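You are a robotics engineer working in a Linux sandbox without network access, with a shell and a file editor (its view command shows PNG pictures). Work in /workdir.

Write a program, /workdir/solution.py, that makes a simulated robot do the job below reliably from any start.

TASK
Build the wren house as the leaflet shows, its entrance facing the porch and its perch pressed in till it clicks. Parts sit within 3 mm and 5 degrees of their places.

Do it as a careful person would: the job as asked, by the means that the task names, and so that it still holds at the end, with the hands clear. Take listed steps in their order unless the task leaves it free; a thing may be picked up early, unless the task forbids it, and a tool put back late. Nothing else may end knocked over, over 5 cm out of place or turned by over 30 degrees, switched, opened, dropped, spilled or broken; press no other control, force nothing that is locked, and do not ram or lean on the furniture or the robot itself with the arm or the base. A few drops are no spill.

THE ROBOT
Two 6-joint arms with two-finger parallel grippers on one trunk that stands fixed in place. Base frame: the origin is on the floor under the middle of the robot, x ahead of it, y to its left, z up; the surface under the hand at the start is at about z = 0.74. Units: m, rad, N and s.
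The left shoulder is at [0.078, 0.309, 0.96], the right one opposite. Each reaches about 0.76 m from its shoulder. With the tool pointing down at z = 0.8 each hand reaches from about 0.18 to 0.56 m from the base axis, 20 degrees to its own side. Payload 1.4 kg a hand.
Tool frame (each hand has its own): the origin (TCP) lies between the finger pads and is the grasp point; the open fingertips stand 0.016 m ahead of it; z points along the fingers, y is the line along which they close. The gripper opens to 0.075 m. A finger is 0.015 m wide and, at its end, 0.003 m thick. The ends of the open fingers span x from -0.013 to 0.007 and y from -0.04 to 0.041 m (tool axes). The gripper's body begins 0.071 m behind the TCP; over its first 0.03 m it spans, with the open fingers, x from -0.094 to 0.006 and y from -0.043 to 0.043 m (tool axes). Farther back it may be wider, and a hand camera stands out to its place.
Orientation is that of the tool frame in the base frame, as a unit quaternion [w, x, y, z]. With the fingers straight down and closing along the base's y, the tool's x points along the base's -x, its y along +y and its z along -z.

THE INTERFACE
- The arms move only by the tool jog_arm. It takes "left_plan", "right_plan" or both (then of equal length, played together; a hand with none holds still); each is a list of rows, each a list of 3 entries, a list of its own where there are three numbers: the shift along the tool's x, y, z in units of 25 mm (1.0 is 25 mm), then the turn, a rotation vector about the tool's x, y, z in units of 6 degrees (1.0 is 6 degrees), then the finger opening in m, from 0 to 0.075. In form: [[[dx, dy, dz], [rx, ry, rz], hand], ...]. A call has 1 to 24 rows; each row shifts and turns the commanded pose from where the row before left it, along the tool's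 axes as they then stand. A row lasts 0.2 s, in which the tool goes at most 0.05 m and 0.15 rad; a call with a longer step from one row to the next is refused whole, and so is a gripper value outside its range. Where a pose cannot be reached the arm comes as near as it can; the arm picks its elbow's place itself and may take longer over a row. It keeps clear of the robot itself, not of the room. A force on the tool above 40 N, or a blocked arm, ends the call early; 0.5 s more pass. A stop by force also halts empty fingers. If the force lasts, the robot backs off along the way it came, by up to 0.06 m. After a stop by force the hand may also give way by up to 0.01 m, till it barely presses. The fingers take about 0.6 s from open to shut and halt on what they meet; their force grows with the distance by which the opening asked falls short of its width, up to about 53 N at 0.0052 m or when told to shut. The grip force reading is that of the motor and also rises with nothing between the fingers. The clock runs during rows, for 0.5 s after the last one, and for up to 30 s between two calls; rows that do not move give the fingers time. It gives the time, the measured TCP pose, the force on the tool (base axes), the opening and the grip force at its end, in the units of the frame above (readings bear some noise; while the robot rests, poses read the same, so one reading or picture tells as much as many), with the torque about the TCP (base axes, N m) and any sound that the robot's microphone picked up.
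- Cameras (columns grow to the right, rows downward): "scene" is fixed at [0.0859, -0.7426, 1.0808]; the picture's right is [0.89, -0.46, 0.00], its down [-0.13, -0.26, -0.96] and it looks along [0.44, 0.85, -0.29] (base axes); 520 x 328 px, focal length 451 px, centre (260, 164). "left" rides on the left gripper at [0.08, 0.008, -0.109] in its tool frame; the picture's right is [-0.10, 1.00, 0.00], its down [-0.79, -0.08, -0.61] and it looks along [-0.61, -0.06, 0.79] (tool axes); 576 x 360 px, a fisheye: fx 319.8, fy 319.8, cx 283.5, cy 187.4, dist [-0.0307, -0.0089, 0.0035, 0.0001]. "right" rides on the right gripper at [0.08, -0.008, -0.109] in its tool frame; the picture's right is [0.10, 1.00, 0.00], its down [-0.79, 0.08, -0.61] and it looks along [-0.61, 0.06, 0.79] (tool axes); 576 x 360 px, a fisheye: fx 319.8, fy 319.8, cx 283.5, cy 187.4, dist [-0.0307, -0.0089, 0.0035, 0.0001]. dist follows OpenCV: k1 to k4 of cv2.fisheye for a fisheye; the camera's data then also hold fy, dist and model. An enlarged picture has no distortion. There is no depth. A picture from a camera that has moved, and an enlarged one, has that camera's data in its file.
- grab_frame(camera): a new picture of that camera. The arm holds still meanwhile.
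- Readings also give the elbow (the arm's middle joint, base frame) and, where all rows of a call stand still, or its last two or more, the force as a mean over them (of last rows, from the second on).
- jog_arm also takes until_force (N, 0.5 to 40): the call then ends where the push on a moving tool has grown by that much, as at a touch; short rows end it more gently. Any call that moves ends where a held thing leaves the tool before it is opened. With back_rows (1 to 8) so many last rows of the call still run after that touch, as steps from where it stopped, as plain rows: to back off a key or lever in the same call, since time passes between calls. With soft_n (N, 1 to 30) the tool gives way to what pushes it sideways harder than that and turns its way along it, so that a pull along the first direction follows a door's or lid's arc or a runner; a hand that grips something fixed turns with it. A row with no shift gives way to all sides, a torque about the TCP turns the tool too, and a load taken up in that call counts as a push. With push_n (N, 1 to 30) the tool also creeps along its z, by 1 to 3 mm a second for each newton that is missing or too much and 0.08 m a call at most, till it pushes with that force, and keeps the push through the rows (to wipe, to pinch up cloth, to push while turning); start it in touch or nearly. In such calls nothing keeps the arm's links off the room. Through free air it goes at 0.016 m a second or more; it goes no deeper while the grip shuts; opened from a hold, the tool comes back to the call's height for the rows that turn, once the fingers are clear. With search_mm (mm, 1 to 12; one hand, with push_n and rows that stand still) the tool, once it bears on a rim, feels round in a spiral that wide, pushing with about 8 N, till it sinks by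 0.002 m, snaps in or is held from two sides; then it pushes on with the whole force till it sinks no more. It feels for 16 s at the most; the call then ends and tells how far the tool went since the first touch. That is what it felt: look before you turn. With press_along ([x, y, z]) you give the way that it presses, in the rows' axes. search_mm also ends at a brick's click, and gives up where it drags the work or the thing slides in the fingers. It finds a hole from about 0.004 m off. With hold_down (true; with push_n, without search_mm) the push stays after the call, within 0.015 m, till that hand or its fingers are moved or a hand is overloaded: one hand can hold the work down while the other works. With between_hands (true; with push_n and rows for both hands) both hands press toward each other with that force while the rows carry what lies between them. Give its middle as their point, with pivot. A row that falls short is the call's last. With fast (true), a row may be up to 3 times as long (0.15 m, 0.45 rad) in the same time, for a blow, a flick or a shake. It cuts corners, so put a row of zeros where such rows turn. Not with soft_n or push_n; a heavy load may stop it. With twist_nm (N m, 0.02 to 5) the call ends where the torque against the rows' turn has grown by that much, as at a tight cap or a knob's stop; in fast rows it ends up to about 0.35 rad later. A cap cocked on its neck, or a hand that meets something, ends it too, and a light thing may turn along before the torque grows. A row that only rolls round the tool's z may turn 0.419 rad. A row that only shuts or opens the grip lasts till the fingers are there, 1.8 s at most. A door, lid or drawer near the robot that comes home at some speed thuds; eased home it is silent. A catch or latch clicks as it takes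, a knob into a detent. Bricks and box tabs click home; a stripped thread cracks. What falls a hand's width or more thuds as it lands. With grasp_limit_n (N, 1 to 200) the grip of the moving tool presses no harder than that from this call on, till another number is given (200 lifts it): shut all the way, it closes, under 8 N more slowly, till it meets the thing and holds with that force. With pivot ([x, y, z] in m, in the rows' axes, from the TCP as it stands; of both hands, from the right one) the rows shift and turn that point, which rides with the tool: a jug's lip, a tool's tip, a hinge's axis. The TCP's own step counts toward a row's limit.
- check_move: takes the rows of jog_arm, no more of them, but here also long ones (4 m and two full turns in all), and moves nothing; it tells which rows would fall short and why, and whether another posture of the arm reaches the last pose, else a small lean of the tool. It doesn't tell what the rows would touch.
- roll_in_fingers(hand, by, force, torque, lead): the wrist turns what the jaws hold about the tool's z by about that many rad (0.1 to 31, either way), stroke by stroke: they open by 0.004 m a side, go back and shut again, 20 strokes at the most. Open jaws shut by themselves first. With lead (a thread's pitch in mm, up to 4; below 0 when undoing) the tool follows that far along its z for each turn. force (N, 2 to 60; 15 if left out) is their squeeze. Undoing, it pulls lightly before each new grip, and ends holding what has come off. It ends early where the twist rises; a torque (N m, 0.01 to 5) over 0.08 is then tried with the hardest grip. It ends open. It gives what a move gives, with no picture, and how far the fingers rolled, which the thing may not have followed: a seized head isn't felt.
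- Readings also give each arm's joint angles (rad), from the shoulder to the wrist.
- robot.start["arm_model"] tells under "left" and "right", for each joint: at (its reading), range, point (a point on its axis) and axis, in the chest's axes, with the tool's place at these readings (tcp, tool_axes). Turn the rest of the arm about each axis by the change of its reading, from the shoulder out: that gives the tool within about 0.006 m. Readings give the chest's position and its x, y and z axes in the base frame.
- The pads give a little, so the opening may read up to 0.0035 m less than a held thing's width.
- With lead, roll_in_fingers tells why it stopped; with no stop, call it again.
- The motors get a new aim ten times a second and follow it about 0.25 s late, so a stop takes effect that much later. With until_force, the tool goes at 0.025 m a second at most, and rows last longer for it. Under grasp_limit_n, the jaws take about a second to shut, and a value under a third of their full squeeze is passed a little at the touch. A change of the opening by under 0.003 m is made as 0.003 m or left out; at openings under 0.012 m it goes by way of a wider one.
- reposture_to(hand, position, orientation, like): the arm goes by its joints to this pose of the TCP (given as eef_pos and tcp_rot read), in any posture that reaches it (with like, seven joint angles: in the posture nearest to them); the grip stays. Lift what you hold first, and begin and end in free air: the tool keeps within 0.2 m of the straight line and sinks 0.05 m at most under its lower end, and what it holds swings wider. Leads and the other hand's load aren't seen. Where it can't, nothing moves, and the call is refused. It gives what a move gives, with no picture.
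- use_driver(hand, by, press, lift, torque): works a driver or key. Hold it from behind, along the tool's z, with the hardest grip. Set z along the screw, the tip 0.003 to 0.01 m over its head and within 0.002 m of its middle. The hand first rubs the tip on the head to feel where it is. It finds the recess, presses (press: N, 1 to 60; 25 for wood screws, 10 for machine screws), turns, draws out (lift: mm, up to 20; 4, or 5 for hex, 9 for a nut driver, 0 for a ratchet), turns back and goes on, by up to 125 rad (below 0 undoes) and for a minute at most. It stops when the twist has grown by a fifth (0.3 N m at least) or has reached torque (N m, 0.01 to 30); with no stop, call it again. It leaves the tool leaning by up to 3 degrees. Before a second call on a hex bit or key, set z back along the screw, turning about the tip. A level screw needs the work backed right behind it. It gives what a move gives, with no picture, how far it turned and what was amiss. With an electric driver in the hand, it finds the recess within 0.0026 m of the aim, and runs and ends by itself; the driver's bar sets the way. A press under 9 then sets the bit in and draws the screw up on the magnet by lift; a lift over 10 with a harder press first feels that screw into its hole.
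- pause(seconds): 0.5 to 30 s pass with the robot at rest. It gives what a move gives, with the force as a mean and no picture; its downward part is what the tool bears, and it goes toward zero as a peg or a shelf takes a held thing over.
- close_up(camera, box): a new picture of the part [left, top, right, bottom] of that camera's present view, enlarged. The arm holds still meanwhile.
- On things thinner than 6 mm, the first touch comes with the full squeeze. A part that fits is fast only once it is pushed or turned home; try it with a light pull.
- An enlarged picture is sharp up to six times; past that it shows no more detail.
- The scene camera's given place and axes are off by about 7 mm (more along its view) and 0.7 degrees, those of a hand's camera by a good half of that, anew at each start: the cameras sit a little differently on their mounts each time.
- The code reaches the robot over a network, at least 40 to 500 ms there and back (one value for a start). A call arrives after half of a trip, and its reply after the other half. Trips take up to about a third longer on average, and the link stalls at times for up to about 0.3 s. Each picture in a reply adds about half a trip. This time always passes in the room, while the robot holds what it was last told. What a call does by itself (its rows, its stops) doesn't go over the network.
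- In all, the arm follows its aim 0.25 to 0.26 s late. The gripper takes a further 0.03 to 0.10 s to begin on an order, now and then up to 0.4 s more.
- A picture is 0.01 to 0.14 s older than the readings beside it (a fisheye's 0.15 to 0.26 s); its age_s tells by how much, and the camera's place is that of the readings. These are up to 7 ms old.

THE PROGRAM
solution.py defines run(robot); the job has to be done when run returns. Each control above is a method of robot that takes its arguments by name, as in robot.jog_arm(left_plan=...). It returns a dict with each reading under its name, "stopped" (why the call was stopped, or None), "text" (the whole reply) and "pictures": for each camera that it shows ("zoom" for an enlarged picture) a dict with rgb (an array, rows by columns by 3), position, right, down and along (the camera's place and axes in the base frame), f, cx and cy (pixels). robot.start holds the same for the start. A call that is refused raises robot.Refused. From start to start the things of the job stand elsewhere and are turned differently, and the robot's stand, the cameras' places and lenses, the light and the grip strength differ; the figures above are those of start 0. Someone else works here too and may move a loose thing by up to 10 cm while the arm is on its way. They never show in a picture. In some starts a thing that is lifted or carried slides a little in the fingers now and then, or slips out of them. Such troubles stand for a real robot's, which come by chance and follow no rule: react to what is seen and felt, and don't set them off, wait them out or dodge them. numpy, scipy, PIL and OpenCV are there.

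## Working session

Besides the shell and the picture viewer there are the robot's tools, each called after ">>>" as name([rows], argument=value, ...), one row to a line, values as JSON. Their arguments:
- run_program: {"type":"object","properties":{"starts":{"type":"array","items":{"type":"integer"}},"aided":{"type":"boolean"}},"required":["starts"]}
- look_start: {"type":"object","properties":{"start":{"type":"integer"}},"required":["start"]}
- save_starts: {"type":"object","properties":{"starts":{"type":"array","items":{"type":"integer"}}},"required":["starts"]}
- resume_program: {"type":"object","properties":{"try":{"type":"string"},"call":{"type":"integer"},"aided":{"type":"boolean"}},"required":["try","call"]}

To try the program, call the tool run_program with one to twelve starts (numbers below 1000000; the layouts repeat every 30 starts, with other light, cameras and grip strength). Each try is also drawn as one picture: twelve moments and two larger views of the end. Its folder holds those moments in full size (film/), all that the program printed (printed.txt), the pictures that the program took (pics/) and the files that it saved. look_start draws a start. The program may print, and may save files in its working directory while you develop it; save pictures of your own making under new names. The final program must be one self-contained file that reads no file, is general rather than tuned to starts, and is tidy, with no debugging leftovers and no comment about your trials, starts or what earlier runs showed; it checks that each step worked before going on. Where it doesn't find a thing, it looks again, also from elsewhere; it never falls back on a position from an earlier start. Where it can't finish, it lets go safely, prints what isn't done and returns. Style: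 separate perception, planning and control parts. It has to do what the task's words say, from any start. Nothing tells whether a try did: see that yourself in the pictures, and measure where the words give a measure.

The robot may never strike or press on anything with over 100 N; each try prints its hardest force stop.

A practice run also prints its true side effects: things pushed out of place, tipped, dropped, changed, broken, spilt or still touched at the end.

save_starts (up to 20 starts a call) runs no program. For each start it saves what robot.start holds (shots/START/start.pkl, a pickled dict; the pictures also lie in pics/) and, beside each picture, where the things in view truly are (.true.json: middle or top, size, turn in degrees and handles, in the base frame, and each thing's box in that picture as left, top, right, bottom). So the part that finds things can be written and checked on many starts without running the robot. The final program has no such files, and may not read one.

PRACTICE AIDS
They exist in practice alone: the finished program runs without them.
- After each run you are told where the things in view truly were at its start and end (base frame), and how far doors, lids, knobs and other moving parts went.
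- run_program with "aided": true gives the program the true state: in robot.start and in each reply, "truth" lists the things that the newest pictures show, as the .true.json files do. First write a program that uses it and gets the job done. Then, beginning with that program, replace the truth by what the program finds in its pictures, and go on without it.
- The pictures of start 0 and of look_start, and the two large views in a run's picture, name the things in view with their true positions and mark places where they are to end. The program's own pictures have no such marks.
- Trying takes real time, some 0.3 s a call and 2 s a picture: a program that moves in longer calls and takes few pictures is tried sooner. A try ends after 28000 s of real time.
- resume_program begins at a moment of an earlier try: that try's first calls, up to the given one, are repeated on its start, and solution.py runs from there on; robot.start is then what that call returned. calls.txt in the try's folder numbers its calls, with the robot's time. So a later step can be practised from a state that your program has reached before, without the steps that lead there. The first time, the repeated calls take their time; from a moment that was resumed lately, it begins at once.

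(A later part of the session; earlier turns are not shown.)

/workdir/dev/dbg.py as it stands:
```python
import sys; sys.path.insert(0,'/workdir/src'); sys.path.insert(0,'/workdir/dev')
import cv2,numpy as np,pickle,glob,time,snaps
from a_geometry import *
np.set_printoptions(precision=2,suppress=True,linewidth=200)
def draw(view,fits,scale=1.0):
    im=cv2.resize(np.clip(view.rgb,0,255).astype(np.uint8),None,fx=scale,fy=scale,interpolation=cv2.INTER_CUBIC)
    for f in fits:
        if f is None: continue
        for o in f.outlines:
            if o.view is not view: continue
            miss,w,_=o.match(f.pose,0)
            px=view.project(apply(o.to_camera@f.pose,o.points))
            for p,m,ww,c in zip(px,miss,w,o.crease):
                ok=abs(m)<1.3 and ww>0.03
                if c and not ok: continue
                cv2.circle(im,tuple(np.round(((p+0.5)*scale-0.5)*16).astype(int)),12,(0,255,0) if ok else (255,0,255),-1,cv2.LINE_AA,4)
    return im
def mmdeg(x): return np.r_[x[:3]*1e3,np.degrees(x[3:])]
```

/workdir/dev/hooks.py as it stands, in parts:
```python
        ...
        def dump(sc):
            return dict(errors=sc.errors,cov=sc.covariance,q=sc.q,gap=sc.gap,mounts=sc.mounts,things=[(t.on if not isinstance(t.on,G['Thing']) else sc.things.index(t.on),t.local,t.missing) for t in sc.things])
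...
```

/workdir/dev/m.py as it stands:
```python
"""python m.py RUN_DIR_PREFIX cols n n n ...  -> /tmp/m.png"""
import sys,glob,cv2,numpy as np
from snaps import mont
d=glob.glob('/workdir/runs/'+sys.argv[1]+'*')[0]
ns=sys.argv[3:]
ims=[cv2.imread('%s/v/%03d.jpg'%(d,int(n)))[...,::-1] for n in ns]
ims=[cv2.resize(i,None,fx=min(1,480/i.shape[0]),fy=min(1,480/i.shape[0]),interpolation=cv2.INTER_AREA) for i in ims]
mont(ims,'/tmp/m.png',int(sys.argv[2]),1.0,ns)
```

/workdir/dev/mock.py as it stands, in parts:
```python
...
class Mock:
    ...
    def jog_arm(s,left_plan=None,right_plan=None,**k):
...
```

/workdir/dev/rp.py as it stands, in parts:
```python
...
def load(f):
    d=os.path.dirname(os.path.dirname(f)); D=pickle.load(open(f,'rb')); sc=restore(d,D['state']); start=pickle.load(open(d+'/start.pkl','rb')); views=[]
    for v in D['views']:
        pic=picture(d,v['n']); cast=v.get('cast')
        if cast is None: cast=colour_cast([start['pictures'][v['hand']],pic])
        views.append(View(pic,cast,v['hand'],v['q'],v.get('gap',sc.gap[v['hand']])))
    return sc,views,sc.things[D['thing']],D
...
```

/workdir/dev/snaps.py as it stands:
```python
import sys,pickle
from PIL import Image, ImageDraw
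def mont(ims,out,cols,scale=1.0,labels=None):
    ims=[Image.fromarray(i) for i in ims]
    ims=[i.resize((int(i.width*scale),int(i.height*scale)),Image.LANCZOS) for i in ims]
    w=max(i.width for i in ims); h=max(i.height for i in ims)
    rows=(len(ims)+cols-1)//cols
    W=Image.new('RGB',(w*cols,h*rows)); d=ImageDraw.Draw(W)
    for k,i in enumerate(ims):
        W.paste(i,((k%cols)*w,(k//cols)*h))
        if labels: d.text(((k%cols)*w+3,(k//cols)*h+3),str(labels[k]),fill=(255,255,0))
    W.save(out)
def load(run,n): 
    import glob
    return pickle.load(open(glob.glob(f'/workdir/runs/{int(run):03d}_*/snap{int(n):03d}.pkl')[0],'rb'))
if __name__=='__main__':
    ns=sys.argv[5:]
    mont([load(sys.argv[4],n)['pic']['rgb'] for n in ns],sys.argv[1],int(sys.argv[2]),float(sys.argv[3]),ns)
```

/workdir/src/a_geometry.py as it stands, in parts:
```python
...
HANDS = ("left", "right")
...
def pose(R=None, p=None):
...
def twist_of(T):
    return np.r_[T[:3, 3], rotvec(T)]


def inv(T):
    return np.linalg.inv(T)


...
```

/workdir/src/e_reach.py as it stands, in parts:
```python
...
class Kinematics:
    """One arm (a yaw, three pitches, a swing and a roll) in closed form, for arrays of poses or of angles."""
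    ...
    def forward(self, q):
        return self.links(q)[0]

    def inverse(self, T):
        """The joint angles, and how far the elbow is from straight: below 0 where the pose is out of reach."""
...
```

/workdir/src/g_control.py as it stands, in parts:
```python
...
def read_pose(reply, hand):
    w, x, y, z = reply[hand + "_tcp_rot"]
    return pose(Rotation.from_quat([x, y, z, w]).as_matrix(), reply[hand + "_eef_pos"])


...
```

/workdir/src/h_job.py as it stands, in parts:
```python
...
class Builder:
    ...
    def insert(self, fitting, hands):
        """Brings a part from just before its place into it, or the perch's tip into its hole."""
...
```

```bash
cd /workdir/dev; python s.py 019; python s.py 019_start73 2 | cut -c1-110 | sed -n '8,60p'
```

```text
019_start32  pla(0.7,0.2) walx2(0.0,0.3) wal(0.6,0.2) entx2(0.4,0.2) roo(0.3,0.4) roo(1.3,0.1) rid(0.8,0.2)
  386.7 #263 CHECK !! the perch is not seen in its place
  
  386.7 #265 FIND !! the perch is not to be found
  
  424.9 #289 FETCH !! no grip on the perch leads to its place
  
  424.9 #289 FETCH !! no grip on the perch leads to its place
  
  424.9 #289 FETCH !! no grip on the perch leads to its place
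  
  424.9 #289 FETCH !! no grip on the perch leads to its place | 427.1 #290 WITHDRAW
019_start61  pla(0.3,0.1) walx4(0.5,0.2) wal(0.2,0.2)
  186.4 #141 DELIVER !! the entrance gable is not seen in the hand
  
  191.3 #143 DELIVER !! the entrance gable is not seen in the hand
  
  193.0 #145 DELIVER !! the entrance gable is not seen in the hand
  
  194.8 #147 DELIVER !! the entrance gable is not seen in the hand
  
  196.5 #149 DELIVER !! the entrance gable is not seen in the hand
  
  198.3 #151 DELIVER !! the entrance gable is not seen in the hand | 207.2 #155 WITHDRAW
019_start73  plax2(0.2,0.1) walx2(0.5,0.2) wal(0.3,0.3) ent(0.7,0.3) roo(0.8,0.3) laydown roo(1.1,0.1) rid(1.0,0.3) per(1.9,0.5) | 439.2 #311 WITHDRAW
    v007l sight floor ok 0.94/231 [-2 -0.7 1.1 0.1 0.4 -0.2]
    v008l sight floor ok 0.99/475 [-1.6 -2.9 -3.3 -0.4 0.1 0.]
    v003r search roof panel ok 0.91/230
    v001r sight roof panel ok 0.86/225 [-1.1 0.9 0.2 0.1 0.1 -0.3]
    v004r sight roof panel ok 0.89/162 [0 0.7 0.5 0.1 0 0]
    v005l sight roof panel ok 0.91/179 [2.1 -0.2 0.5 0 -0.2 0.2]
    v008l sight roof panel ok 0.78/190 [-0.7 0.3 -0.2 0 0 0.2]
    v003r search roof panel ok 1.00/216
    v001r sight roof panel ok 0.92/97 [0.5 0.5 0.6 0 -0.1 0.]
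    v004r sight roof panel ok 0.88/213 [-1.3 1 0.9 0.2 0.1 -0.1]
    v005l sight roof panel ok 0.79/174 [0 1.4 1.1 0.1 -0.1 0.]
    v004r search ridge beam ok 0.99/192
    v005l sight ridge beam ok 0.88/179 [-1.2 1 0.6 0.1 0.1 0.]
    v008l sight ridge beam ok 0.65/30 [-1.2 -0.7 -0.5 -0.1 0.1 0.]
    v001r search_wide tray ok 0.95/288
    v001r search_wide leaflet ok 0.90/641
    v001r sight tray FAIL 0.96/50
    v003r sight tray FAIL 0.96/43
    v004r sight tray ok 0.97/201 [0.2 0.2 0 0 0.1 -0.1]
    v005l sight tray ok 0.79/135 [-0.3 -1.7 -0.1 -0.2 0 0.]
    v008l sight tray ok 0.86/42 [0.3 -1.2 -0.2 -0.1 0 -0.1]
    v004r search perch ok 0.87/118
 16.1 #15 TAKE floor grip[65.2 0 4 127.3 
    v009l sight floor ok 0.99/391 [1.2 -0.7 1.1 -0.1 0.3 0]
    v010l sight floor ok 0.99/354 [0.4 0.3 0 0 0.2 0.]
    v011l sight floor ok 1.00/390 [-1.3 0.6 0.3 -0.2 0.8 0.]
 49.4 #29 TAKE plain gable grip[2.8 0 116
    v014l sight floor ok 1.00/245 [-1.4 -1.7 0.3 -0.1 0.2 -0.1]
    v014l sight plain gable ok 0.70/110 [0.1 1 0.2 0.4 0.4 -0.5]
 69.9 #43 WATCH plain gable
    v015r sight floor ok 0.92/379 [4.9 4.4 4.6 0.7 -1 0]
    v015r sight plain gable ok 0.94/169 [0.7 0 0.1 0 -0.5 0.1]
    v016l sight floor ok 0.99/252 [0 0 0 0 0 0.]
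    v016l sight plain gable ok 0.73/114 [0 0 0 0 0.1 -0.1]
 76.5 #47 INSERT
    v017r sight floor ok 0.91/376 [-0.2 0.1 0 0 0 0.]
    v017r sight plain gable ok 0.91/163 [0.4 -0.1 0.1 0 -0.2 0.1]
    v018l sight floor ok 0.97/265 [0.5 0.1 0.1 0 -0.1 0.]
    v018l sight plain gable ok 0.68/106 [-0.1 -0.1 -0.1 -0.1 0.2 -0.1]
  => depth -0.7 of 14 offsets [-0.1 -3.6 14.7 -0.1 -3.7 14.6]
    v019r sight floor ok 0.89/365 [0 -0.3 0 0 0 0]
    v019r sight plain gable ok 0.91/164 [-0.6 -0.1 0.2 0 0 0.1]
    v020l sight floor ok 1.00/273 [-0.8 -0.1 0.1 0 0.1 -0.1]
    v020l sight plain gable ok 0.75/117 [-0.1 -0.1 -0.1 -0.1 0.1 0]
  => depth 13.7 of 14 offsets [0.4 -0.3 0.3 0.4 -0.3 0.]
 91.5 #62 CHECK plain gable
    v021r sight floor ok 0.91/364 [0.1 -0.1 0 0 0 0]
    v021r sight plain gable ok 0.92/189 [0.1 -0.1 -0.1 0.2 0 0.2]
    v022l sight floor ok 0.99/334 [-0.8 -0.2 0.5 0 0 0]
    v022l sight plain gable ok 0.79/183 [0.1 0.2 0.2 -0.2 0.1 -0.1]
  => placed plain gable [0.2 0.1 0.1 0.1 0.1 0.1]
 91.5 #64 TAKE wall grip[2.8 0 83 -178.5 
    v025l sight floor ok 0.92/327 [-1.4 0.7 -0.1 0.2 0.2 0.1]
```

```bash
cd /workdir/runs; sed -n '/INSERT/,$p' 019_start73/log.txt | tac | sed '/DELIVER perch/q' | tac | sed 's/^ *//; s/  */ /g' | cut -c1-170
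```

```text
389.7 #271 DELIVER perch
r p[343.9 -41.5 813.4] lag[ 0.3 -19.7 -15.7 4.2 -4.8 -9.3] F[-1.9 -1. 0.5] gap 10.7 
r p[360.5 -22.7 807.4] lag[-0.7 1.7 -1.5 -0.4 0.1 0.3] F[-0.7 -0.2 2. ] gap 10.7 
v085r sight floor ok 0.84/302 [ 0.4 0.5 -0.9 -0. 0. -0. ]
v086r sight perch ok 0.99/78 [ 0.7 0. 0. 0. -0.3 -0. ]
396.7 #275 WATCH perch
l p[436. -4.6 947.2] lag[-0.4 -1.2 -2.9 -0. 0.2 0.1] F[-1.4 1.8 -0.7] gap 74.8 
v087l sight floor ok 0.65/417 [-0.9 0.5 -0. 0.1 -0. -0.1]
v088l sight perch ok 0.94/63 [-0.2 0.1 0.5 0. 0.1 -0. ]
v089r sight floor ok 0.78/283 [-0. 0.1 -0.3 -0. 0. -0. ]
v090r sight perch ok 0.99/75 [ 0.1 -0. -0.1 0. -0.1 -0. ]
r p[352.5 -13.1 805.7] lag[ 0.4 -0.6 0.2 0.1 0.1 -0.1] F[ 2.3 0. -0.1] gap 10.7 
403.2 #281 INSERT 
v091l sight floor ok 0.68/425 [-0.2 0.1 -0.1 0. -0. -0. ]
v092l sight perch ok 0.62/43 [-0.3 0. -0.2 0. 0.3 -0. ]
v093r sight floor ok 0.81/178 [-0.4 0.6 0.2 0.1 -0.2 0.1]
v094r sight perch ok 0.76/59 [ 0. -0.1 -0. -0. -0.3 -0. ]
r p[353. -11.5 805.8] lag[-1.1 0.7 -1.1 -0.1 0.2 0.3] F[ 1.2 -1. -1.5] gap 10.7 
r p[351.8 -9.5 805.6] lag[ 0.7 0.6 0.5 -0.1 0.2 -0. ] F[ 2.1 1.1 -1.8] gap 10.7 
r p[348.1 -3.5 806.1] lag[ 0.2 0.6 -0.5 0.1 -0.3 -0.1] F[ 1.7 1.2 -1.3] gap 10.7 {'until_force': 10} 
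=> depth 5.8 of 9 offsets [-3.2 -0.4 0.3]
407.5 #288 PRESS_PERCH 
l p[436.6 -4.6 945.5] lag[-0.2 0.7 2. -0.2 0.2 -0.3] F[ 0.3 -0.1 0.1] gap 0.0 
l p[266.8 150.1 801.8] lag[ 0. 0.5 2.1 0.1 -0.1 0. ] F[ 0.3 0.3 -0.9] gap 0.0 
v095l sight floor ok 0.80/281 [-0.8 2. -1.5 0.3 -0.1 -0.1]
l p[277.6 132. 803.1] lag[ 1. -0.5 1.6 -0.2 0.3 -0.2] F[ 0.2 -0.2 1.1] gap 0.0 
l p[280.1 130.2 802.1] lag[-0.2 1.4 0.1 -0.4 0.1 -0.4] F[-1.7 0.9 0.6] gap 0.0 
l p[280.3 129.4 800.8] lag[-0.3 1.8 -0.1 -0.3 -0.4 -0.3] F[-0.6 2.8 -0.4] gap 0.0 
r p[347.4 -1.9 806.2] lag[-0.4 0.2 -0.2 -0. 0. -0. ] F[-0.2 -1.2 -0.1] gap 10.7 
l p[279.2 128.1 799. ] lag[ 0.9 2.7 0.4 -0.6 -0. -0.3] F[-2.8 5.5 1.8] gap 0.0 
r p[346.8 -1.1 806.3] lag[-0.8 -0.1 -0.8 0.1 -0.3 -0.1] F[ 2.5 -2.5 0.8] gap 10.7 
l p[278.9 127.1 797.4] lag[ 0.1 2.2 0.2 -0.7 0.1 -0.6] F[-4.5 6.3 0.8] gap 0.0 
r p[346.8 -0.8 806.2] lag[-1.4 0.1 -0.8 0. -0.1 0.1] F[ 0.8 -5.7 2.5] gap 10.7 
l p[278.9 126.8 796.2] lag[-0.2 2. -0.5 -0.5 -0.2 -0.5] F[-5. 9.3 1.7] gap 0.0 
r p[346.2 -0.5 806.3] lag[-1.1 -0.3 -1.1 -0.2 -0.6 -0.2] F[ 3.7 -6.4 3.1] gap 10.7 
l p[278.6 126.4 795. ] lag[ 0. 2.2 -0.5 -0.3 0.2 -0.2] F[-6.7 10.8 2.3] gap 0.0 
r p[345.8 -0. 806.4] lag[-1.1 -0.1 -0.9 -0. -0.4 0.4] F[ 3.9 -8.4 3.8] gap 10.7 
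l p[277.2 125.3 792.9] lag[ 0.7 3.1 0.5 -0.8 -0.3 -0.4] F[-5.9 13.3 2.3] gap 0.0 
r p[345.7 0.5 806.3] lag[-1.3 0.1 -0.7 0. -0.1 -0.1] F[ 3.6 -9.9 4.8] gap 10.7 
l p[276.6 124.7 791.4] lag[ 0.3 2.4 -0.1 -0.4 -0. -0.3] F[-7. 14.5 4. ] gap 0.0 
r p[345.3 0.9 806.4] lag[-1.1 -0.1 -0.9 -0.1 -0.1 0.1] F[ 5.5 -11.6 6.3] gap 10.7 
l p[276.1 123.9 789.9] lag[ 0.1 2.3 0. -0.7 -0.1 -0.6] F[-9. 15.3 4.1] gap 0.0 
r p[344.7 2. 805.9] lag[-0.8 -0.1 -0.1 0.1 -0.2 -0.1] F[ 5.1 -15.2 8.3] gap 10.7 
l p[274.8 122.9 787.6] lag[ 0.5 3.2 0.6 -1.1 -0.2 -0.6] F[-8.3 17.5 4.2] gap 0.0 
r p[344.5 2.5 805.4] lag[-1.4 -0. -0.4 -0.1 -0.5 0.4] F[ 6.6 -16.1 9.5] gap 10.7 
l p[274.6 122.6 785.9] lag[-0.4 2.4 -0.1 -0.6 -0.3 0.1] F[-8.4 18.1 4.7] gap 0.0 
r p[344.1 3. 804.9] lag[-1.5 -0.2 -0.4 0.1 -0.4 0.2] F[ 7. -18.3 11. ] gap 10.7 
l p[281.3 129.3 791.2] lag[ -6.4 -14.9 2. 3.1 -0.5 2.5] F[-1.4 3.1 -0.4] gap 0.0 
r p[345.5 2. 805.5] lag[ 7.3 0.8 4.4 0.1 0.7 -0.4] F[ 0.8 -4.2 3.1] gap 10.7 
430.1 #304 WITHDRAW left
l p[284.3 153.1 813.6] lag[-1.7 -6.3 -0.2 1.8 -0.1 1.4] F[ 0.6 -0.8 -0.2] gap 0.0 
431.5 #305 RELEASE perch
r p[344.9 2. 805. ] lag[ 0.1 -0.6 0.4 -0.1 0.1 -0.1] F[ 0.2 -1.4 1.5] gap 24.8 
432.5 #306 WITHDRAW right
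r p[347.8 -21.1 837.2] lag[ 1.6 -0.5 0.2 0.2 0.7 0.1] F[ 1.6 -0.2 -0.9] gap 24.8 
434.2 #307 CHECK perch 
v096r sight floor ok 0.81/174 [ 1.1 -0.3 0.6 -0. -0.1 -0. ]
v097r sight perch ok 1.00/83 [-1.9 -0.8 -0.2 0. 0.1 -0.5]
=> placed perch [-1.9 -0.8 -0.2 0. 0.1 -0.5]
434.2 #309 WITHDRAW left
l p[284. 158.2 821. ] lag[ 1.4 -3. -0.2 0.8 0.2 0.3] F[ 0.5 0.1 -0.3] gap 0.0 
l p[ 247. 411.3 1003.9] lag[-2.1 1.2 1.1 0.4 -0.1 0.1] F[-0.4 -0.2 -0.7] gap 0.0 
439.2 #311 WITHDRAW right
r p[347.6 -21. 837.6] lag[-0. 0.5 -0.2 -0.1 -0. -0. ] F[-1. 0.9 -0.8] gap 24.8 
r p[ 247.5 -412.4 1002.7] lag[-2. -2.2 2.6 -0.4 -0. 0. ] F[ 1. -0.1 0.2] gap 24.8 
errors {'left': array([ 2.4, -0.3, -0.4, -0.6, 1.4, 1.6, 0. , 0.1, 0. , 0.6, 0.7, 0. ]), 'right': array([-2.2, 0.2, -0.1, 4.9, 0.1, 2.2, 0. , 0.1, 0. , 1. , 1.5, 0. ])} c
```

```bash
cd /workdir/runs; sed -n '286,296p' 019_start73/calls.txt; sed -n '/76.5 #47 INSERT/,/91.5 #62/p' 019_start73/log.txt | grep -v "v0" | sed 's/^ *//; s/  */ /g' | cut -c1-330
```

```text
286 406.1 s jog_arm
287 407.5 s jog_arm
288 408.7 s jog_arm
289 414.3 s jog_arm
290 414.4 s grab_frame
291 415.7 s jog_arm
292 416.9 s jog_arm
293 418.1 s jog_arm
294 419.3 s jog_arm
295 420.5 s jog_arm
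296 421.7 s jog_arm
76.5 #47 INSERT 
l p[284.1 110.1 888.2] lag[ 1.2 -0.5 0.4 -0.1 0. 0.2] F[-0.6 1. -0.1] gap 9.2 
l p[285.5 110.1 888.3] lag[ 0.1 -1.1 0.6 0.3 -0. 0.1] F[-0.8 0.1 -1.1] gap 9.2 
l p[285.3 111.3 889.3] lag[-0.7 -0.1 -0.3 -0.1 -0.2 -0. ] F[ 0.2 -0.4 -1.3] gap 9.2 
l p[285. 110.6 889.1] lag[ 0. -0.5 -0.2 0.1 0.1 -0.1] F[ 0.5 -0.5 -0.4] gap 9.2 
l p[283.5 113.5 887.6] lag[ 0.2 2.8 1.3 -0.6 -0.1 0. ] F[-0.6 0.7 -1.3] gap 9.2 
l p[283.5 113.2 887.6] lag[ -4.2 2.6 -16.1 -0.5 -0.1 0.2] F[-0.4 0.8 0.3] gap 9.2 {'until_force': 10} stopped in row 3 (left hand): the force on the tool changed by as much as was asked; the commanded pose now lies on the row's line, as far along as the tool got stopped in row 3 (left hand): the force on the tool changed by as m
=> depth -0.7 of 14 offsets [-0.1 -3.6 14.7 -0.1 -3.7 14.6]
l p[284.8 110.2 891. ] lag[ 0.6 -0.7 0.8 0.2 0.2 0. ] F[ 1. 0.7 -1.9] gap 9.2 
l p[285.1 111. 888.9] lag[-0.2 -0.1 -0.1 0.2 -0. 0.5] F[-0.2 0.3 -0.7] gap 9.2 
l p[284. 110.4 873. ] lag[ 0.3 -0. -2.3 -0.2 -0.2 0.1] F[-1.6 0.1 8.5] gap 9.2 {'until_force': 10} 
=> depth 13.7 of 14 offsets [ 0.4 -0.3 0.3 0.4 -0.3 0. ]
87.6 #60 RELEASE plain gable
l p[283.9 110.5 873.1] lag[-0. 0.1 -0.1 0. -0. 0.1] F[-0.2 0.1 0.3] gap 23.3 
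89.5 #61 WITHDRAW left
l p[283.1 110.6 934.3] lag[ 1.1 0.6 2.6 -0.1 0. 0. ] F[ 0.3 0.4 -0.4] gap 23.3 
91.5 #62 CHECK plain gable 
```

```bash
cd /workdir/runs; for r in 019_start73 019_start61 019_start32; do grep -B3 "=> depth" $r/log.txt | grep -A1 -B2 "until_force" | sed 's/^ *//; s/  */ /g; s/{.until_force.: 10}//' | cut -c1-125 | awk '{a[NR]=$0} END{for(i=1;i<=NR;i++) if(a[i] ~ /=> depth/){split(a[i],f," "); if(f[3]+0<3) print a[i-2] "\n" a[i-1] "\n" a[i]}}'; done
```

```text
l p[283.5 113.5 887.6] lag[ 0.2 2.8 1.3 -0.6 -0.1 0. ] F[-0.6 0.7 -1.3] gap 9.2 
l p[283.5 113.2 887.6] lag[ -4.2 2.6 -16.1 -0.5 -0.1 0.2] F[-0.4 0.8 0.3] gap 9.2  stopped in row 3 (left hand): the force on
=> depth -0.7 of 14 offsets [-0.1 -3.6 14.7 -0.1 -3.7 14.6]
l p[353.1 94.9 857.9] lag[ 0.5 0. -0. 0.1 -0.1 -0. ] F[ 1.7 0. -0.9] gap 9.0 
l p[352.5 95.3 856.1] lag[ -3.1 -0.3 -15.8 0.1 -0.1 0. ] F[ 1.5 -0.5 3.3] gap 9.0  stopped in row 3 (left hand): the force on
=> depth -0.1 of 14 offsets [ 1. 0.5 14.1 1. 0.5 14. ]
l p[305.1 40.6 858.7] lag[ 0.6 -0.4 -0.2 0. 0. 0.1] F[ 0.7 -1.3 -0.1] gap 9.2 
l p[304.8 39.7 856.4] lag[ -4.3 -0.1 -15.1 -0.4 0.2 -0.2] F[0.3 0.1 2.5] gap 9.2  stopped in row 4 (left hand): the force on 
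=> depth 0.2 of 14 offsets [ 0.1 -0.5 13.6 0. -0.3 13.8]
l p[305.3 39.3 858.7] lag[-0.4 0.4 0.1 0.1 0.1 -0.1] F[-1.4 1.7 -0.4] gap 9.2 
l p[306. 39.1 856.2] lag[ -4.1 1.2 -14.9 0. -0.3 -0.1] F[0. 0.3 1.2] gap 9.2  stopped in row 4 (left hand): the force on the 
=> depth 0.4 of 14 offsets [-0.7 -1.1 13.6 -0.7 -1.1 13.4]
l p[304.1 38.6 858.2] lag[-0.1 -0.2 0.6 0.1 0. -0.1] F[-0.9 1. -0.2] gap 9.2 
l p[304.1 38.8 856. ] lag[ -4. -0.4 -14.7 0.1 0.1 -0.3] F[-1.7 1.6 2.3] gap 9.2  stopped in row 3 (left hand): the force on t
=> depth 0.7 of 14 offsets [-1.2 0.6 13.2 -1.2 0.7 13.3]
l p[315.3 48.4 855.6] lag[ 0.8 0.4 0.1 -0.2 0.1 -0. ] F[ 1.2 -2.3 -0.1] gap 9.1 
l p[315.5 49.1 854.1] lag[ 1.2 0.9 -16.4 -0.4 0.1 -0. ] F[-0.5 0.9 0.2] gap 9.1  stopped in row 3 (left hand): the force on t
=> depth -0.4 of 14 offsets [-1.3 1.6 14.4 -1.3 1.7 14.4]
l p[381.1 30. 890.8] lag[ 0.2 0.9 -0.9 0.4 -0.1 -0.1] F[ 1.9 -2.1 -0.1] gap 9.1 
l p[382.6 28.4 888.3] lag[ -4.2 -1.2 -15.8 0.8 -0.1 0.1] F[-0.7 0. 1.9] gap 9.1  stopped in row 5 (left hand): the force on t
=> depth -0.4 of 14 offsets [ 0.3 -2.8 14.3 0.3 -3.2 14.4]
```

```bash
cd /workdir/dev; python s.py 019_start61 2 | cut -c1-110 | sed -n '/TAKE wall/,/placed wall/p' | head -40; python s.py 019_start61 2 | cut -c1-110 | sed -n '/TAKE entr/,$p' | head -12
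```

```text
 82.7 #57 TAKE wall grip[2.8 0 83 -178.5 
    v023l sight floor ok 0.93/300 [-2.7 1.9 0.3 0.2 0.2 0]
    v023l sight wall ok 0.89/101 [-0.6 0.5 0.2 0.3 0.1 -0.1]
 105.8 #70 WATCH wall
    v024r sight floor ok 0.84/202 [-1.9 -2.6 1.2 -0.4 0.1 -0.1]
    v025l sight floor ok 0.92/300 [0 -0.3 -0.1 0 -0.1 0.]
    v025l sight wall ok 0.94/105 [-0.1 0 -0.1 0 0 0]
 111.0 #74 INSERT
    v026r sight floor ok 0.92/196 [0 0 0 0 0 0]
    v027l sight floor ok 0.93/322 [-0.1 0 0.2 0 0 0.]
    v027l sight wall ok 0.94/106 [-0.1 0 -0.1 0 0.1 0.]
  => depth 0.2 of 14 offsets [0.1 -0.5 13.6 0 -0.3 13.8]
    v028r sight floor ok 0.88/186 [0.1 -0.2 0.1 0 0 0.]
    v029l sight floor ok 0.90/264 [-0.5 0.4 0.3 0.1 0.1 0]
    v029l sight wall ok 0.94/106 [0 0 0 0 0 0]
  => depth 0.4 of 14 offsets [-0.7 -1.1 13.6 -0.7 -1.1 13.4]
    v030r sight floor ok 0.90/198 [0 0 -0.1 -0.1 0 0.]
    v031l sight floor ok 0.86/252 [-0.3 0.1 0.2 0 0 0.]
    v031l sight wall ok 0.94/106 [0.1 -0.1 0 0 -0.1 0.]
  => depth 0.7 of 14 offsets [-1.2 0.6 13.2 -1.2 0.7 13.3]
    v032r sight floor ok 0.93/190 [0 -0.1 0 0 0 0.]
    v033l sight floor ok 0.72/212 [0 0.8 0.1 0.1 0 -0.1]
    v033l sight wall ok 0.93/100 [0 0 0 0 0 0.]
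  => depth 14.5 of 14 offsets [1.1 1.1 -0.5 1.1 1.2 -0.6]
 135.7 #102 CHECK wall
    v034r sight floor ok 0.90/233 [0 0 -0.1 0 0 0.]
    v034r sight wall ok 1.00/40 [-0.3 -0.4 -0.1 0 0.2 0.]
    v035l sight floor ok 0.89/385 [-0.5 -0.1 0.6 0 0.1 -0.1]
    v035l sight wall ok 0.96/128 [0 -0.1 -0.2 -0.2 -0.2 0.1]
  => placed wall [-0.3 -0.5 -0.4 -0.2 0 0.1]
 135.7 #104 TAKE wall grip[2.8 0 82.7 0 -
    v038l sight floor ok 0.91/522 [-1.4 0 -0.5 0 0.2 0.1]
    v038l sight wall ok 0.77/47 [-0.4 -0.5 -0.5 -0.4 0 0]
 158.3 #118 WATCH wall
    v039r sight floor ok 0.95/487 [-0.6 0.5 0.4 -0.3 0.2 0.]
    v039r sight wall ok 0.98/124 [-0.2 0.3 -0.1 0.2 -0.3 0]
    v040l sight floor ok 0.90/519 [0.2 -0.1 0 0 0 0]
    v040l sight wall ok 0.74/45 [0.1 -0.2 0.1 -0.1 0.1 0.]
 163.9 #122 INSERT
    v041r sight floor ok 0.95/476 [-0.2 0.2 -0.1 0 0 0.]
 171.4 #131 TAKE entrance gable grip[2.8 
    v047l sight floor ok 0.68/289 [0.5 0.6 -0.1 0 -0.1 0.]
    v047l sight entrance gable FAIL 0.61/71
  186.4 #141 DELIVER !! the entrance gable is not seen in the hand
  
    v048l sight floor ok 0.70/291 [-0.3 -0.5 0 -0.1 0 0.1]
    v048l sight entrance gable FAIL 0.62/71
  191.3 #143 DELIVER !! the entrance gable is not seen in the hand
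  
    v049l sight floor ok 0.70/296 [0.7 0 -0.3 0 -0.1 0.]
    v049l sight entrance gable FAIL 0.63/78
  193.0 #145 DELIVER !! the entrance gable is not seen in the hand
```

```bash
cd /workdir/dev; python m.py 019_start61 3 26 27 39 41 47 48
```

```text
(no output)
```

View /tmp/m.png

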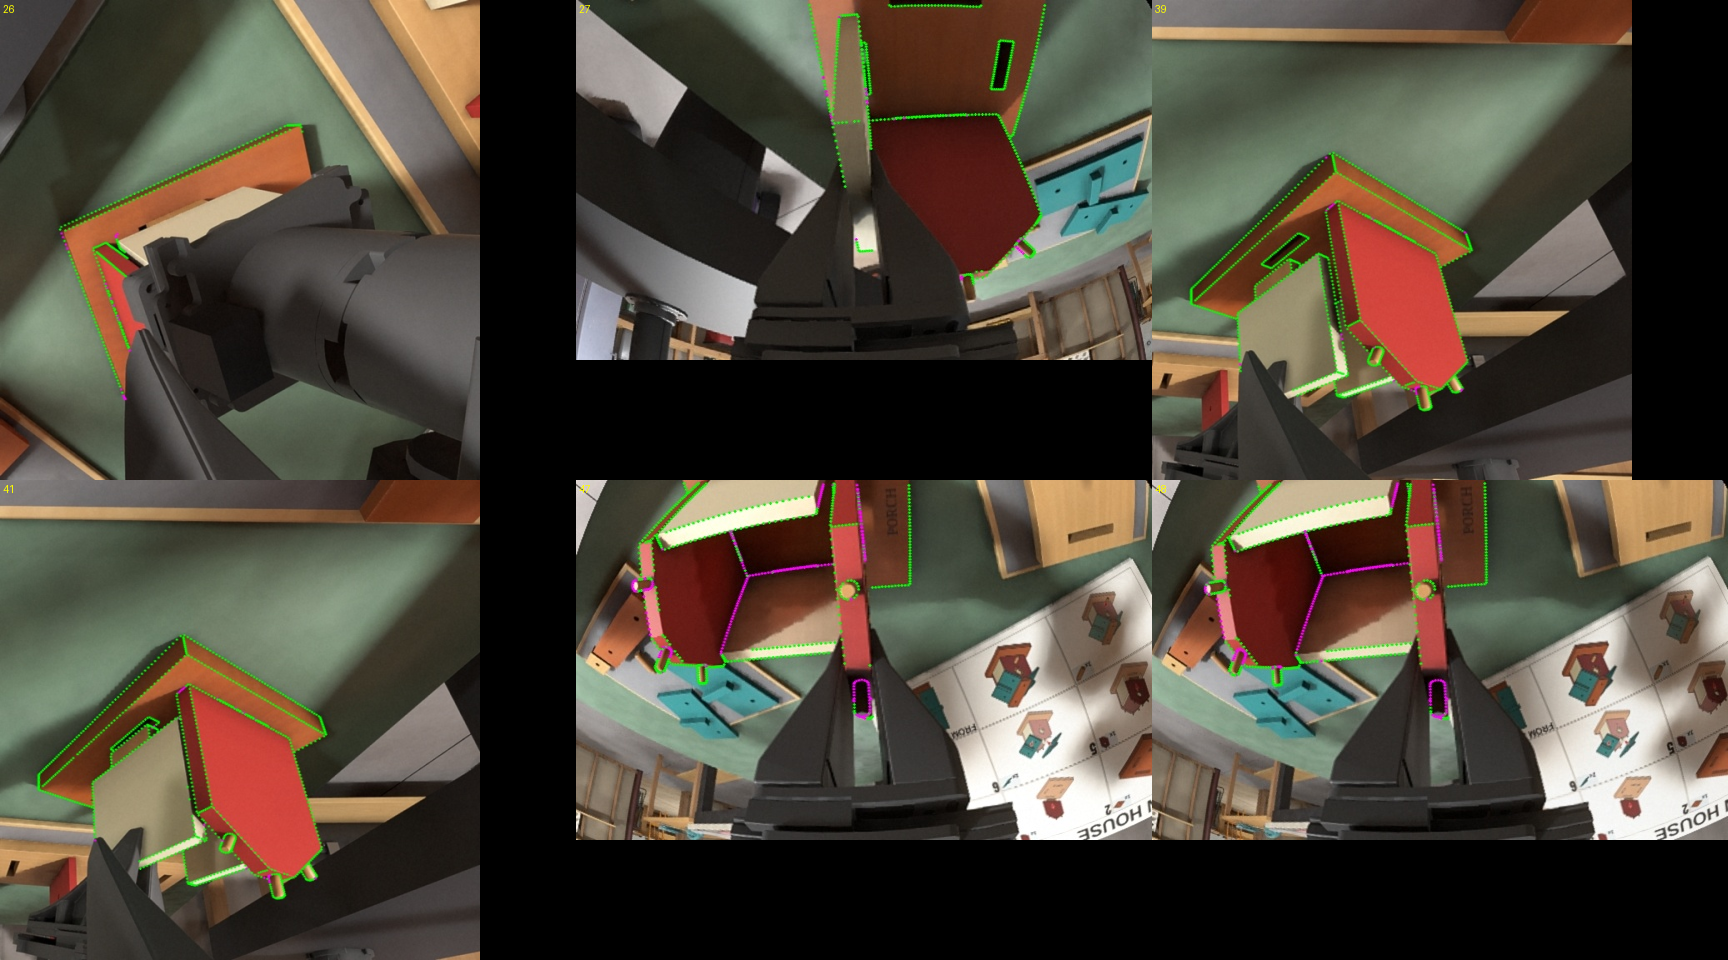

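```bash
cd /workdir; cat > solution.py <<'EOF'
import sys; sys.path.insert(0,'/workdir/src')
import pickle
from g_control import *
def run(robot):
    s=robot.start; K={h:Kinematics(s,h) for h in HANDS}
    cmd={h:read_pose(s,h) for h in HANDS}; log=[]
    along=np.array([-0.53,0.848,0])
    def rec(r):
        log.append({h:dict(cmd=K[h].inverse(cmd[h])[0],q=K[h].inverse(read_pose(r,h))[0],F=r.get(h+'_mean force',r[h+'_force']),M=r[h+'_torque'],T=read_pose(r,h)) for h in HANDS})
    def go(d):
        plans={}
        for h in HANDS:
            v=d[h]; plans[h+'_plan']=[[(cmd[h][:3,:3].T@v/0.025).tolist(),[0,0,0],0.0]]+[[[0,0,0],[0,0,0],0.0]]*2; cmd[h]=pose(None,v)@cmd[h]
        r=robot.jog_arm(**plans); rec(r)
        print([l for l in r['text'].split('\n') if not l.startswith(('left','right','time','chest'))],r['right_force'],r['right_eef_pos']); return r
    rec(s)
    for k in range(16):
        r=go({'right':0.0025*along+[0,0,0.0007],'left':-0.0025*along+[0,0,0.0012]})
        if r['stopped'] or 'click' in r['text']: break
    print(r['text'])
    pickle.dump(log,open('press.pkl','wb'))
EOF
```

```text
(no output)
```

>>> resume_program(try="019_start73", call=292)

```text
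start 73: the program ran to its end; ended at 436 s after 16 calls; force stops 0; side effects: wren back is still touched; wren perch is still touched; picture: runs/020_start73/film.png
truly, at the start (base frame, m): wren house floor middle [0.306, 0.092, 0.749], turned 50.0 degrees; plain gable middle [0.447, 0.375, 0.828], turned -93.0 degrees; entrance gable middle [0.377, 0.379, 0.828], turned -93.0 degrees; wren house wall middle [0.302, 0.384, 0.803], turned -93.0 degrees; roof panel middle [0.393, -0.119, 0.759], turned 57.0 degrees; wren house wall middle [0.232, 0.388, 0.803], turned -93.0 degrees; roof panel middle [0.419, -0.306, 0.759], turned 68.0 degrees; ridge beam middle [0.234, -0.128, 0.758], turned 172.0 degrees; perch middle [0.267, -0.302, 0.755], turned 58.0 degrees; roof parts board middle [0.338, -0.206, 0.751], turned -94.0 degrees; slotted wall board middle [0.337, 0.382, 0.752], turned -93.0 degrees; wren house leaflet middle [0.636, 0.046, 0.873], turned -95.0 degrees
truly, at the end (base frame, m): wren house floor middle [0.326, 0.061, 0.749], turned 35.0 degrees; plain gable middle [0.288, 0.113, 0.821], turned -145.0 degrees; entrance gable middle [0.346, 0.033, 0.821], turned 35.0 degrees; wren house wall middle [0.358, 0.102, 0.796], turned 125.0 degrees; roof panel middle [0.359, 0.103, 0.868], turned 36.0 degrees; wren house wall middle [0.276, 0.044, 0.797], turned 125.0 degrees; roof panel middle [0.276, 0.043, 0.868], turned -144.0 degrees; ridge beam middle [0.317, 0.072, 0.892], turned 36.0 degrees; roof parts board middle [0.338, -0.206, 0.751], turned -94.0 degrees; slotted wall board middle [0.337, 0.382, 0.752], turned -93.0 degrees; wren house leaflet middle [0.636, 0.046, 0.873], turned -95.0 degrees
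[] [2.1, -0.9, 0.4] [0.3446, 0.0182, 0.8129]
[] [3.0, -3.1, 1.0] [0.3441, 0.0189, 0.813]
[] [3.5, -6.7, 3.3] [0.3437, 0.0196, 0.8131]
[] [5.0, -9.1, 3.2] [0.3434, 0.0204, 0.8135]
[] [5.2, -10.7, 5.5] [0.3431, 0.0213, 0.8134]
[] [5.8, -12.1, 4.9] [0.3433, 0.0215, 0.8137]
['heard: snap'] [6.2, -14.2, 7.9] [0.3425, 0.0228, 0.8142]
[] [6.2, -17.7, 9.2] [0.3426, 0.0235, 0.8138]
[] [8.5, -19.5, 10.3] [0.3424, 0.0245, 0.8137]
[] [8.1, -22.6, 11.9] [0.3422, 0.0251, 0.8135]
[] [9.4, -23.3, 11.9] [0.3424, 0.0259, 0.8138]
[] [10.1, -23.6, 12.1] [0.3428, 0.027, 0.8136]
[] [10.9, -24.6, 13.5] [0.3437, 0.0277, 0.8136]
[] [9.8, -27.1, 13.5] [0.3444, 0.0285, 0.8134]
[] [8.9, -28.3, 16.2] [0.3446, 0.0293, 0.8128]
[] [9.9, -32.2, 18.8] [0.3442, 0.0301, 0.8123]
time: 436.1
left_eef_pos: [0.2741, 0.1199, 0.7977]
left_tcp_rot: [-0.139, -0.303, 0.848, -0.411]
left_force: [-13.4, 33.2, 4.2]
left_mean force: [-14.21, 32.96, 4.63]
left_torque: [0.25, -0.01, -0.02]
left_finger_gap: 0.0
left_gripper_force: 38.8
left_joint angles: [0.131, 0.511, 0.0, 2.525, -0.08, 0.686, 0.906]
left_elbow: [0.208, 0.2799, 1.1901]
right_eef_pos: [0.3442, 0.0301, 0.8123]
right_tcp_rot: [-0.125, 0.392, 0.869, 0.276]
right_force: [9.9, -32.2, 18.8]
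right_mean force: [10.57, -32.11, 18.9]
right_torque: [-0.26, -0.11, 0.45]
right_finger_gap: 0.0107
right_gripper_force: 54.1
right_joint angles: [0.585, 0.609, 0.0, 1.99, 0.171, 1.068, 1.527]
right_elbow: [0.2031, -0.206, 1.1771]
left joints allow a turn about the tool's z of: [3.316, -1.047]
right joints allow a turn about the tool's z of: [0.349, -3.84]
chest position: [-0.0004, -0.0, 0.9599]
chest axes: [[1.0, 0.0, 0.0004], [0.0, 1.0, 0.0], [-0.0004, 0.0, 1.0]]
```

```bash
cd /workdir/dev; grep -h -o "heard.*" ../runs/01[3-9]*/log.txt | sort | uniq -c; cat > t_k.py <<'EOF'
from dbg import *
from g_control import *
L=pickle.load(open('/workdir/runs/020_start73/press.pkl','rb')); st=pickle.load(open('/workdir/runs/019_start73/start.pkl','rb'))
for h in HANDS:
    K=Kinematics(st,h); D=[];Tq=[]
    for r in L:
        r=r[h]; T=K.forward(r['q']); J=np.array([twist_of(X) for X in inv(T)@K.forward(r['q']+1e-6*np.eye(6))])/1e-6
        tau=J@np.r_[T[:3,:3].T@r['F'],T[:3,:3].T@r['M']]; D.append(r['q']-r['cmd']); Tq.append(tau)
    D,Tq=np.array(D),np.array(Tq)
    print(h,'defl deg',np.degrees(D[-1]),'tau',Tq[-1]); print([round(np.polyfit(D[:,j],Tq[:,j],1)[0],1) for j in range(6)])
EOF
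python t_k.py; sed -n '/PRESS_PERCH/,/FETCH/p' ../runs/019_start32/log.txt | sed 's/^ *//; s/  */ /g' | cut -c1-150 | head -48; python s.py 019_start32 2 | sed -n '/TAKE perch/,/CHECK/p' | cut -c1-120
```

```text
left defl deg [-1.07  0.56  1.23 10.06  5.98 -5.  ] tau [-4.48  2.01  6.84  2.87  1.47 -0.98]
[np.float64(226.8), np.float64(158.8), np.float64(257.4), np.float64(15.2), np.float64(12.7), np.float64(11.1)]
right defl deg [-1.91 -0.74 -0.25  1.97  7.19 -3.11] tau [-12.17  -6.18  -1.41   0.37   1.69  -0.53]
[np.float64(356.0), np.float64(319.8), np.float64(149.8), np.float64(11.4), np.float64(11.5), np.float64(11.2)]
358.0 #244 PRESS_PERCH 
l p[482.9 -0.6 930.4] lag[ 1.4 -1.5 -1.9 0. 0.2 0. ] F[-0.8 0.6 -0. ] gap 0.0 
l p[304.5 150.8 800.4] lag[ 4.4 3.2 3.2 -0.6 0. -0.4] F[-0.4 0.6 0.6] gap 0.0 
v088l sight floor FAIL 0.69/359 
l p[316.8 138.6 802.4] lag[ 0.3 4.9 -1.2 -1.6 -0.1 -0.6] F[-1.7 1.8 0.7] gap 0.0 
l p[316.5 135.1 799.2] lag[ 2.4 8.7 -0.5 -1.8 0.4 -0.9] F[-2. 5.6 -0.2] gap 0.0 
l p[316.4 135. 796.6] lag[ 0. 3.2 0.5 -0.5 0. 0. ] F[-5.1 6.9 1.5] gap 0.0 
r p[396.7 6.4 806.3] lag[-1.1 0.8 -1.9 -0. -0.1 -0.1] F[ 3.5 -8. 0.6] gap 10.7 
l p[316. 134.4 795. ] lag[ 0.5 2.3 -0.1 -0.7 0.1 -0.1] F[-6. 8.8 2.4] gap 0.0 
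r p[396.5 7. 805.5] lag[-1.5 -0.1 -0.7 -0.1 -0. 0.3] F[ 5.3 -10.5 1.5] gap 10.7 
l p[316.1 133.9 793.4] lag[ 0.1 2.3 0.2 -0.9 0.2 -0.2] F[-7.1 9.9 2.8] gap 0.0 
r p[396.6 8.1 805.3] lag[-0.9 0.6 -0.7 -0.1 -0.2 -0.3] F[ 6.5 -11.3 1.6] gap 10.7 
l p[315.9 133.9 790.8] lag[ 0.1 3.3 0.5 -1.1 -0.2 -0.1] F[-6.9 11.5 2.6] gap 0.0 
r p[397.1 9.4 805.6] lag[-0.7 1.1 -0.9 -0.3 -0.1 -0.1] F[ 6.7 -13.1 2.2] gap 10.7 
l p[315.5 133.9 788.5] lag[ 0.3 3.1 0.3 -0.8 -0.4 -0.4] F[-5.2 10.4 2. ] gap 0.0 
r p[396.7 10.5 805.5] lag[-0.6 0.2 -0.6 -0.2 -0.1 -0.1] F[ 7.3 -13.4 2.2] gap 10.7 
l p[315.4 133.9 787.5] lag[ 0.1 2.3 -0.6 -0.2 0. -0.1] F[-8.4 11.4 2.8] gap 0.0 
r p[396.3 11. 805.8] lag[-0.6 0. -1.3 0.1 -0.6 -0.2] F[ 7.9 -14.5 2.9] gap 10.7 
l p[315.6 134. 786.5] lag[-0.3 2.2 -0.5 -0.5 -0.2 -0.1] F[-8.8 12.9 2.2] gap 0.0 
r p[396.5 12. 805.8] lag[-0.9 0.6 -1. -0. -0.4 -0. ] F[ 8. -16.3 3. ] gap 10.7 
l p[315.7 134.2 784.7] lag[-0.3 2.7 0. -1.1 -0.4 -0.6] F[-7.5 12.7 0.5] gap 0.0 
r p[396.7 13.8 805.8] lag[-0.6 1. -0.2 -0.2 -0.3 -0.2] F[ 8. -17.4 4. ] gap 10.7 
l p[316. 134.1 783.8] lag[-0.3 1.9 -0.4 -0.5 0.3 -0.3] F[-10.5 14.3 3.2] gap 0.0 
r p[396.4 14.1 805.6] lag[-1.1 -0.1 -1.2 -0. 0. 0. ] F[ 9.3 -19.3 4.5] gap 10.7 
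l p[316. 135. 781.3] lag[-0.7 3.7 0.2 -1.2 -0.3 -0.5] F[-10. 14.8 1.1] gap 0.0 
r p[396.7 16.6 805.4] lag[-0.5 1.4 0.4 -0.5 -0.6 0. ] F[ 9.5 -19.6 5.5] gap 10.7 
l p[316.7 139.7 787.9] lag[ -2.2 -13.2 1.5 3.1 -0.2 0.7] F[-2.8 3.9 -2.9] gap 0.0 
r p[397.6 16.6 805.7] lag[ 5.9 0.6 7.5 0.5 0.4 -0.4] F[ 4.2 -4.1 1.4] gap 10.7 
381.7 #260 WITHDRAW left
l p[302.8 175.7 860.3] lag[ -6.6 -17.1 0.1 6.3 -0.8 2. ] F[ 0.4 -0.1 -2.3] gap 0.0 
383.9 #261 RELEASE perch
r p[394.3 16.1 805.4] lag[ 0.6 -1.5 0.4 0.1 0.2 0.3] F[ 0.5 -0.2 0.2] gap 24.7 
385.0 #262 WITHDRAW right
r p[407.1 -22. 833.3] lag[ 0.4 -1.1 -0.9 0.3 0.8 0.2] F[ 0.1 0.2 -0.7] gap 24.7 
386.7 #263 CHECK perch 
v089r sight floor ok 0.81/285 [ 4.5 13.9 1.5 0.1 -0.5 2. ]
v090r sight perch FAIL 0.36/49 
!! the perch is not seen in its place
386.7 #265 FIND perch
v091r sight floor ok 0.88/358 [-0.1 0.2 -0.2 0.1 0.1 -0.1]
l p[ 246. 408.6 1006.5] lag[-1. -1.4 -1.5 0. -0.6 -0.3] F[-1.8 -0.7 -0.7] gap 0.0 
r p[421.6 -85.7 859.9] lag[ 0.6 0.4 0.5 -0.5 0.1 -0.3] F[ 0.5 0.3 -1.2] gap 24.7 
r p[421.4 -86. 859.7] lag[ 0.4 0. -0. 0.1 0.1 -0. ] F[ 1.8 0.9 -0.3] gap 74.9 
v092r sight floor ok 0.90/625 [ 0.9 1. 0.6 0.1 0. -0.1]
v092r search perch FAIL 0.66/40 
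r p[381.9 -91.7 861.4] lag[-0.6 -0.6 -0.7 0.2 -0.3 -0.2] F[ 1. 0.8 -0.6] gap 74.9 
v093r sight floor ok 0.97/688 [ 0.9 0.4 0.4 0.1 0. -0.2]
v093r sight tray ok 1.00/48 [ 0.1 0.4 0.2 0.1 -0.1 0. ]
 325.7 #219 TAKE perch grip[-25.7 -2.5 9.
    v076r sight perch ok 0.79/82 [-0.3 1.4 0.3 -1.3 0 0.1]
    v077r sight perch ok 0.89/89 [-0.1 -0.4 -0.2 -0.2 0 -0.1]
    v078r sight floor ok 0.93/263 [0.5 1.4 1 -0.2 -0.1 0]
    v079r sight perch ok 0.96/69 [-2.1 0.2 -1.3 0 0.8 0.1]
 346.5 #231 WATCH perch
    v080l sight floor ok 0.75/485 [0.6 0.4 -0.4 0 0 -0.1]
    v081l sight perch ok 0.87/60 [-0.3 0 0 0 -0.1 0]
    v082r sight floor ok 0.91/266 [0.7 -0.2 0.1 -0.1 -0.1 0]
    v083r sight perch ok 1.00/72 [0.3 0 0 0 -0.6 -0.2]
 354.3 #238 INSERT
    v084l sight floor ok 0.76/479 [0 0.1 -0.1 0 0 0]
    v085l sight perch ok 0.62/28 [-6.3 1.2 -1.3 0.1 2.6 0.9]
    v086r sight floor ok 0.87/250 [0.3 0.2 -0.1 -0.1 -0.2 0]
    v087r sight perch ok 0.54/35 [0.2 0.2 -0.3 0 0.2 0.1]
  => depth 5.7 of 9 offsets [-3.3 -1.6 -0.5]
 358.0 #244 PRESS_PERCH
    v088l sight floor FAIL 0.69/359
 386.7 #263 CHECK perch
```

```bash
cd /workdir/dev; python m.py 019_start32 4 79 80 81 82 83 85 87 90
```

```text
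(no output)
```

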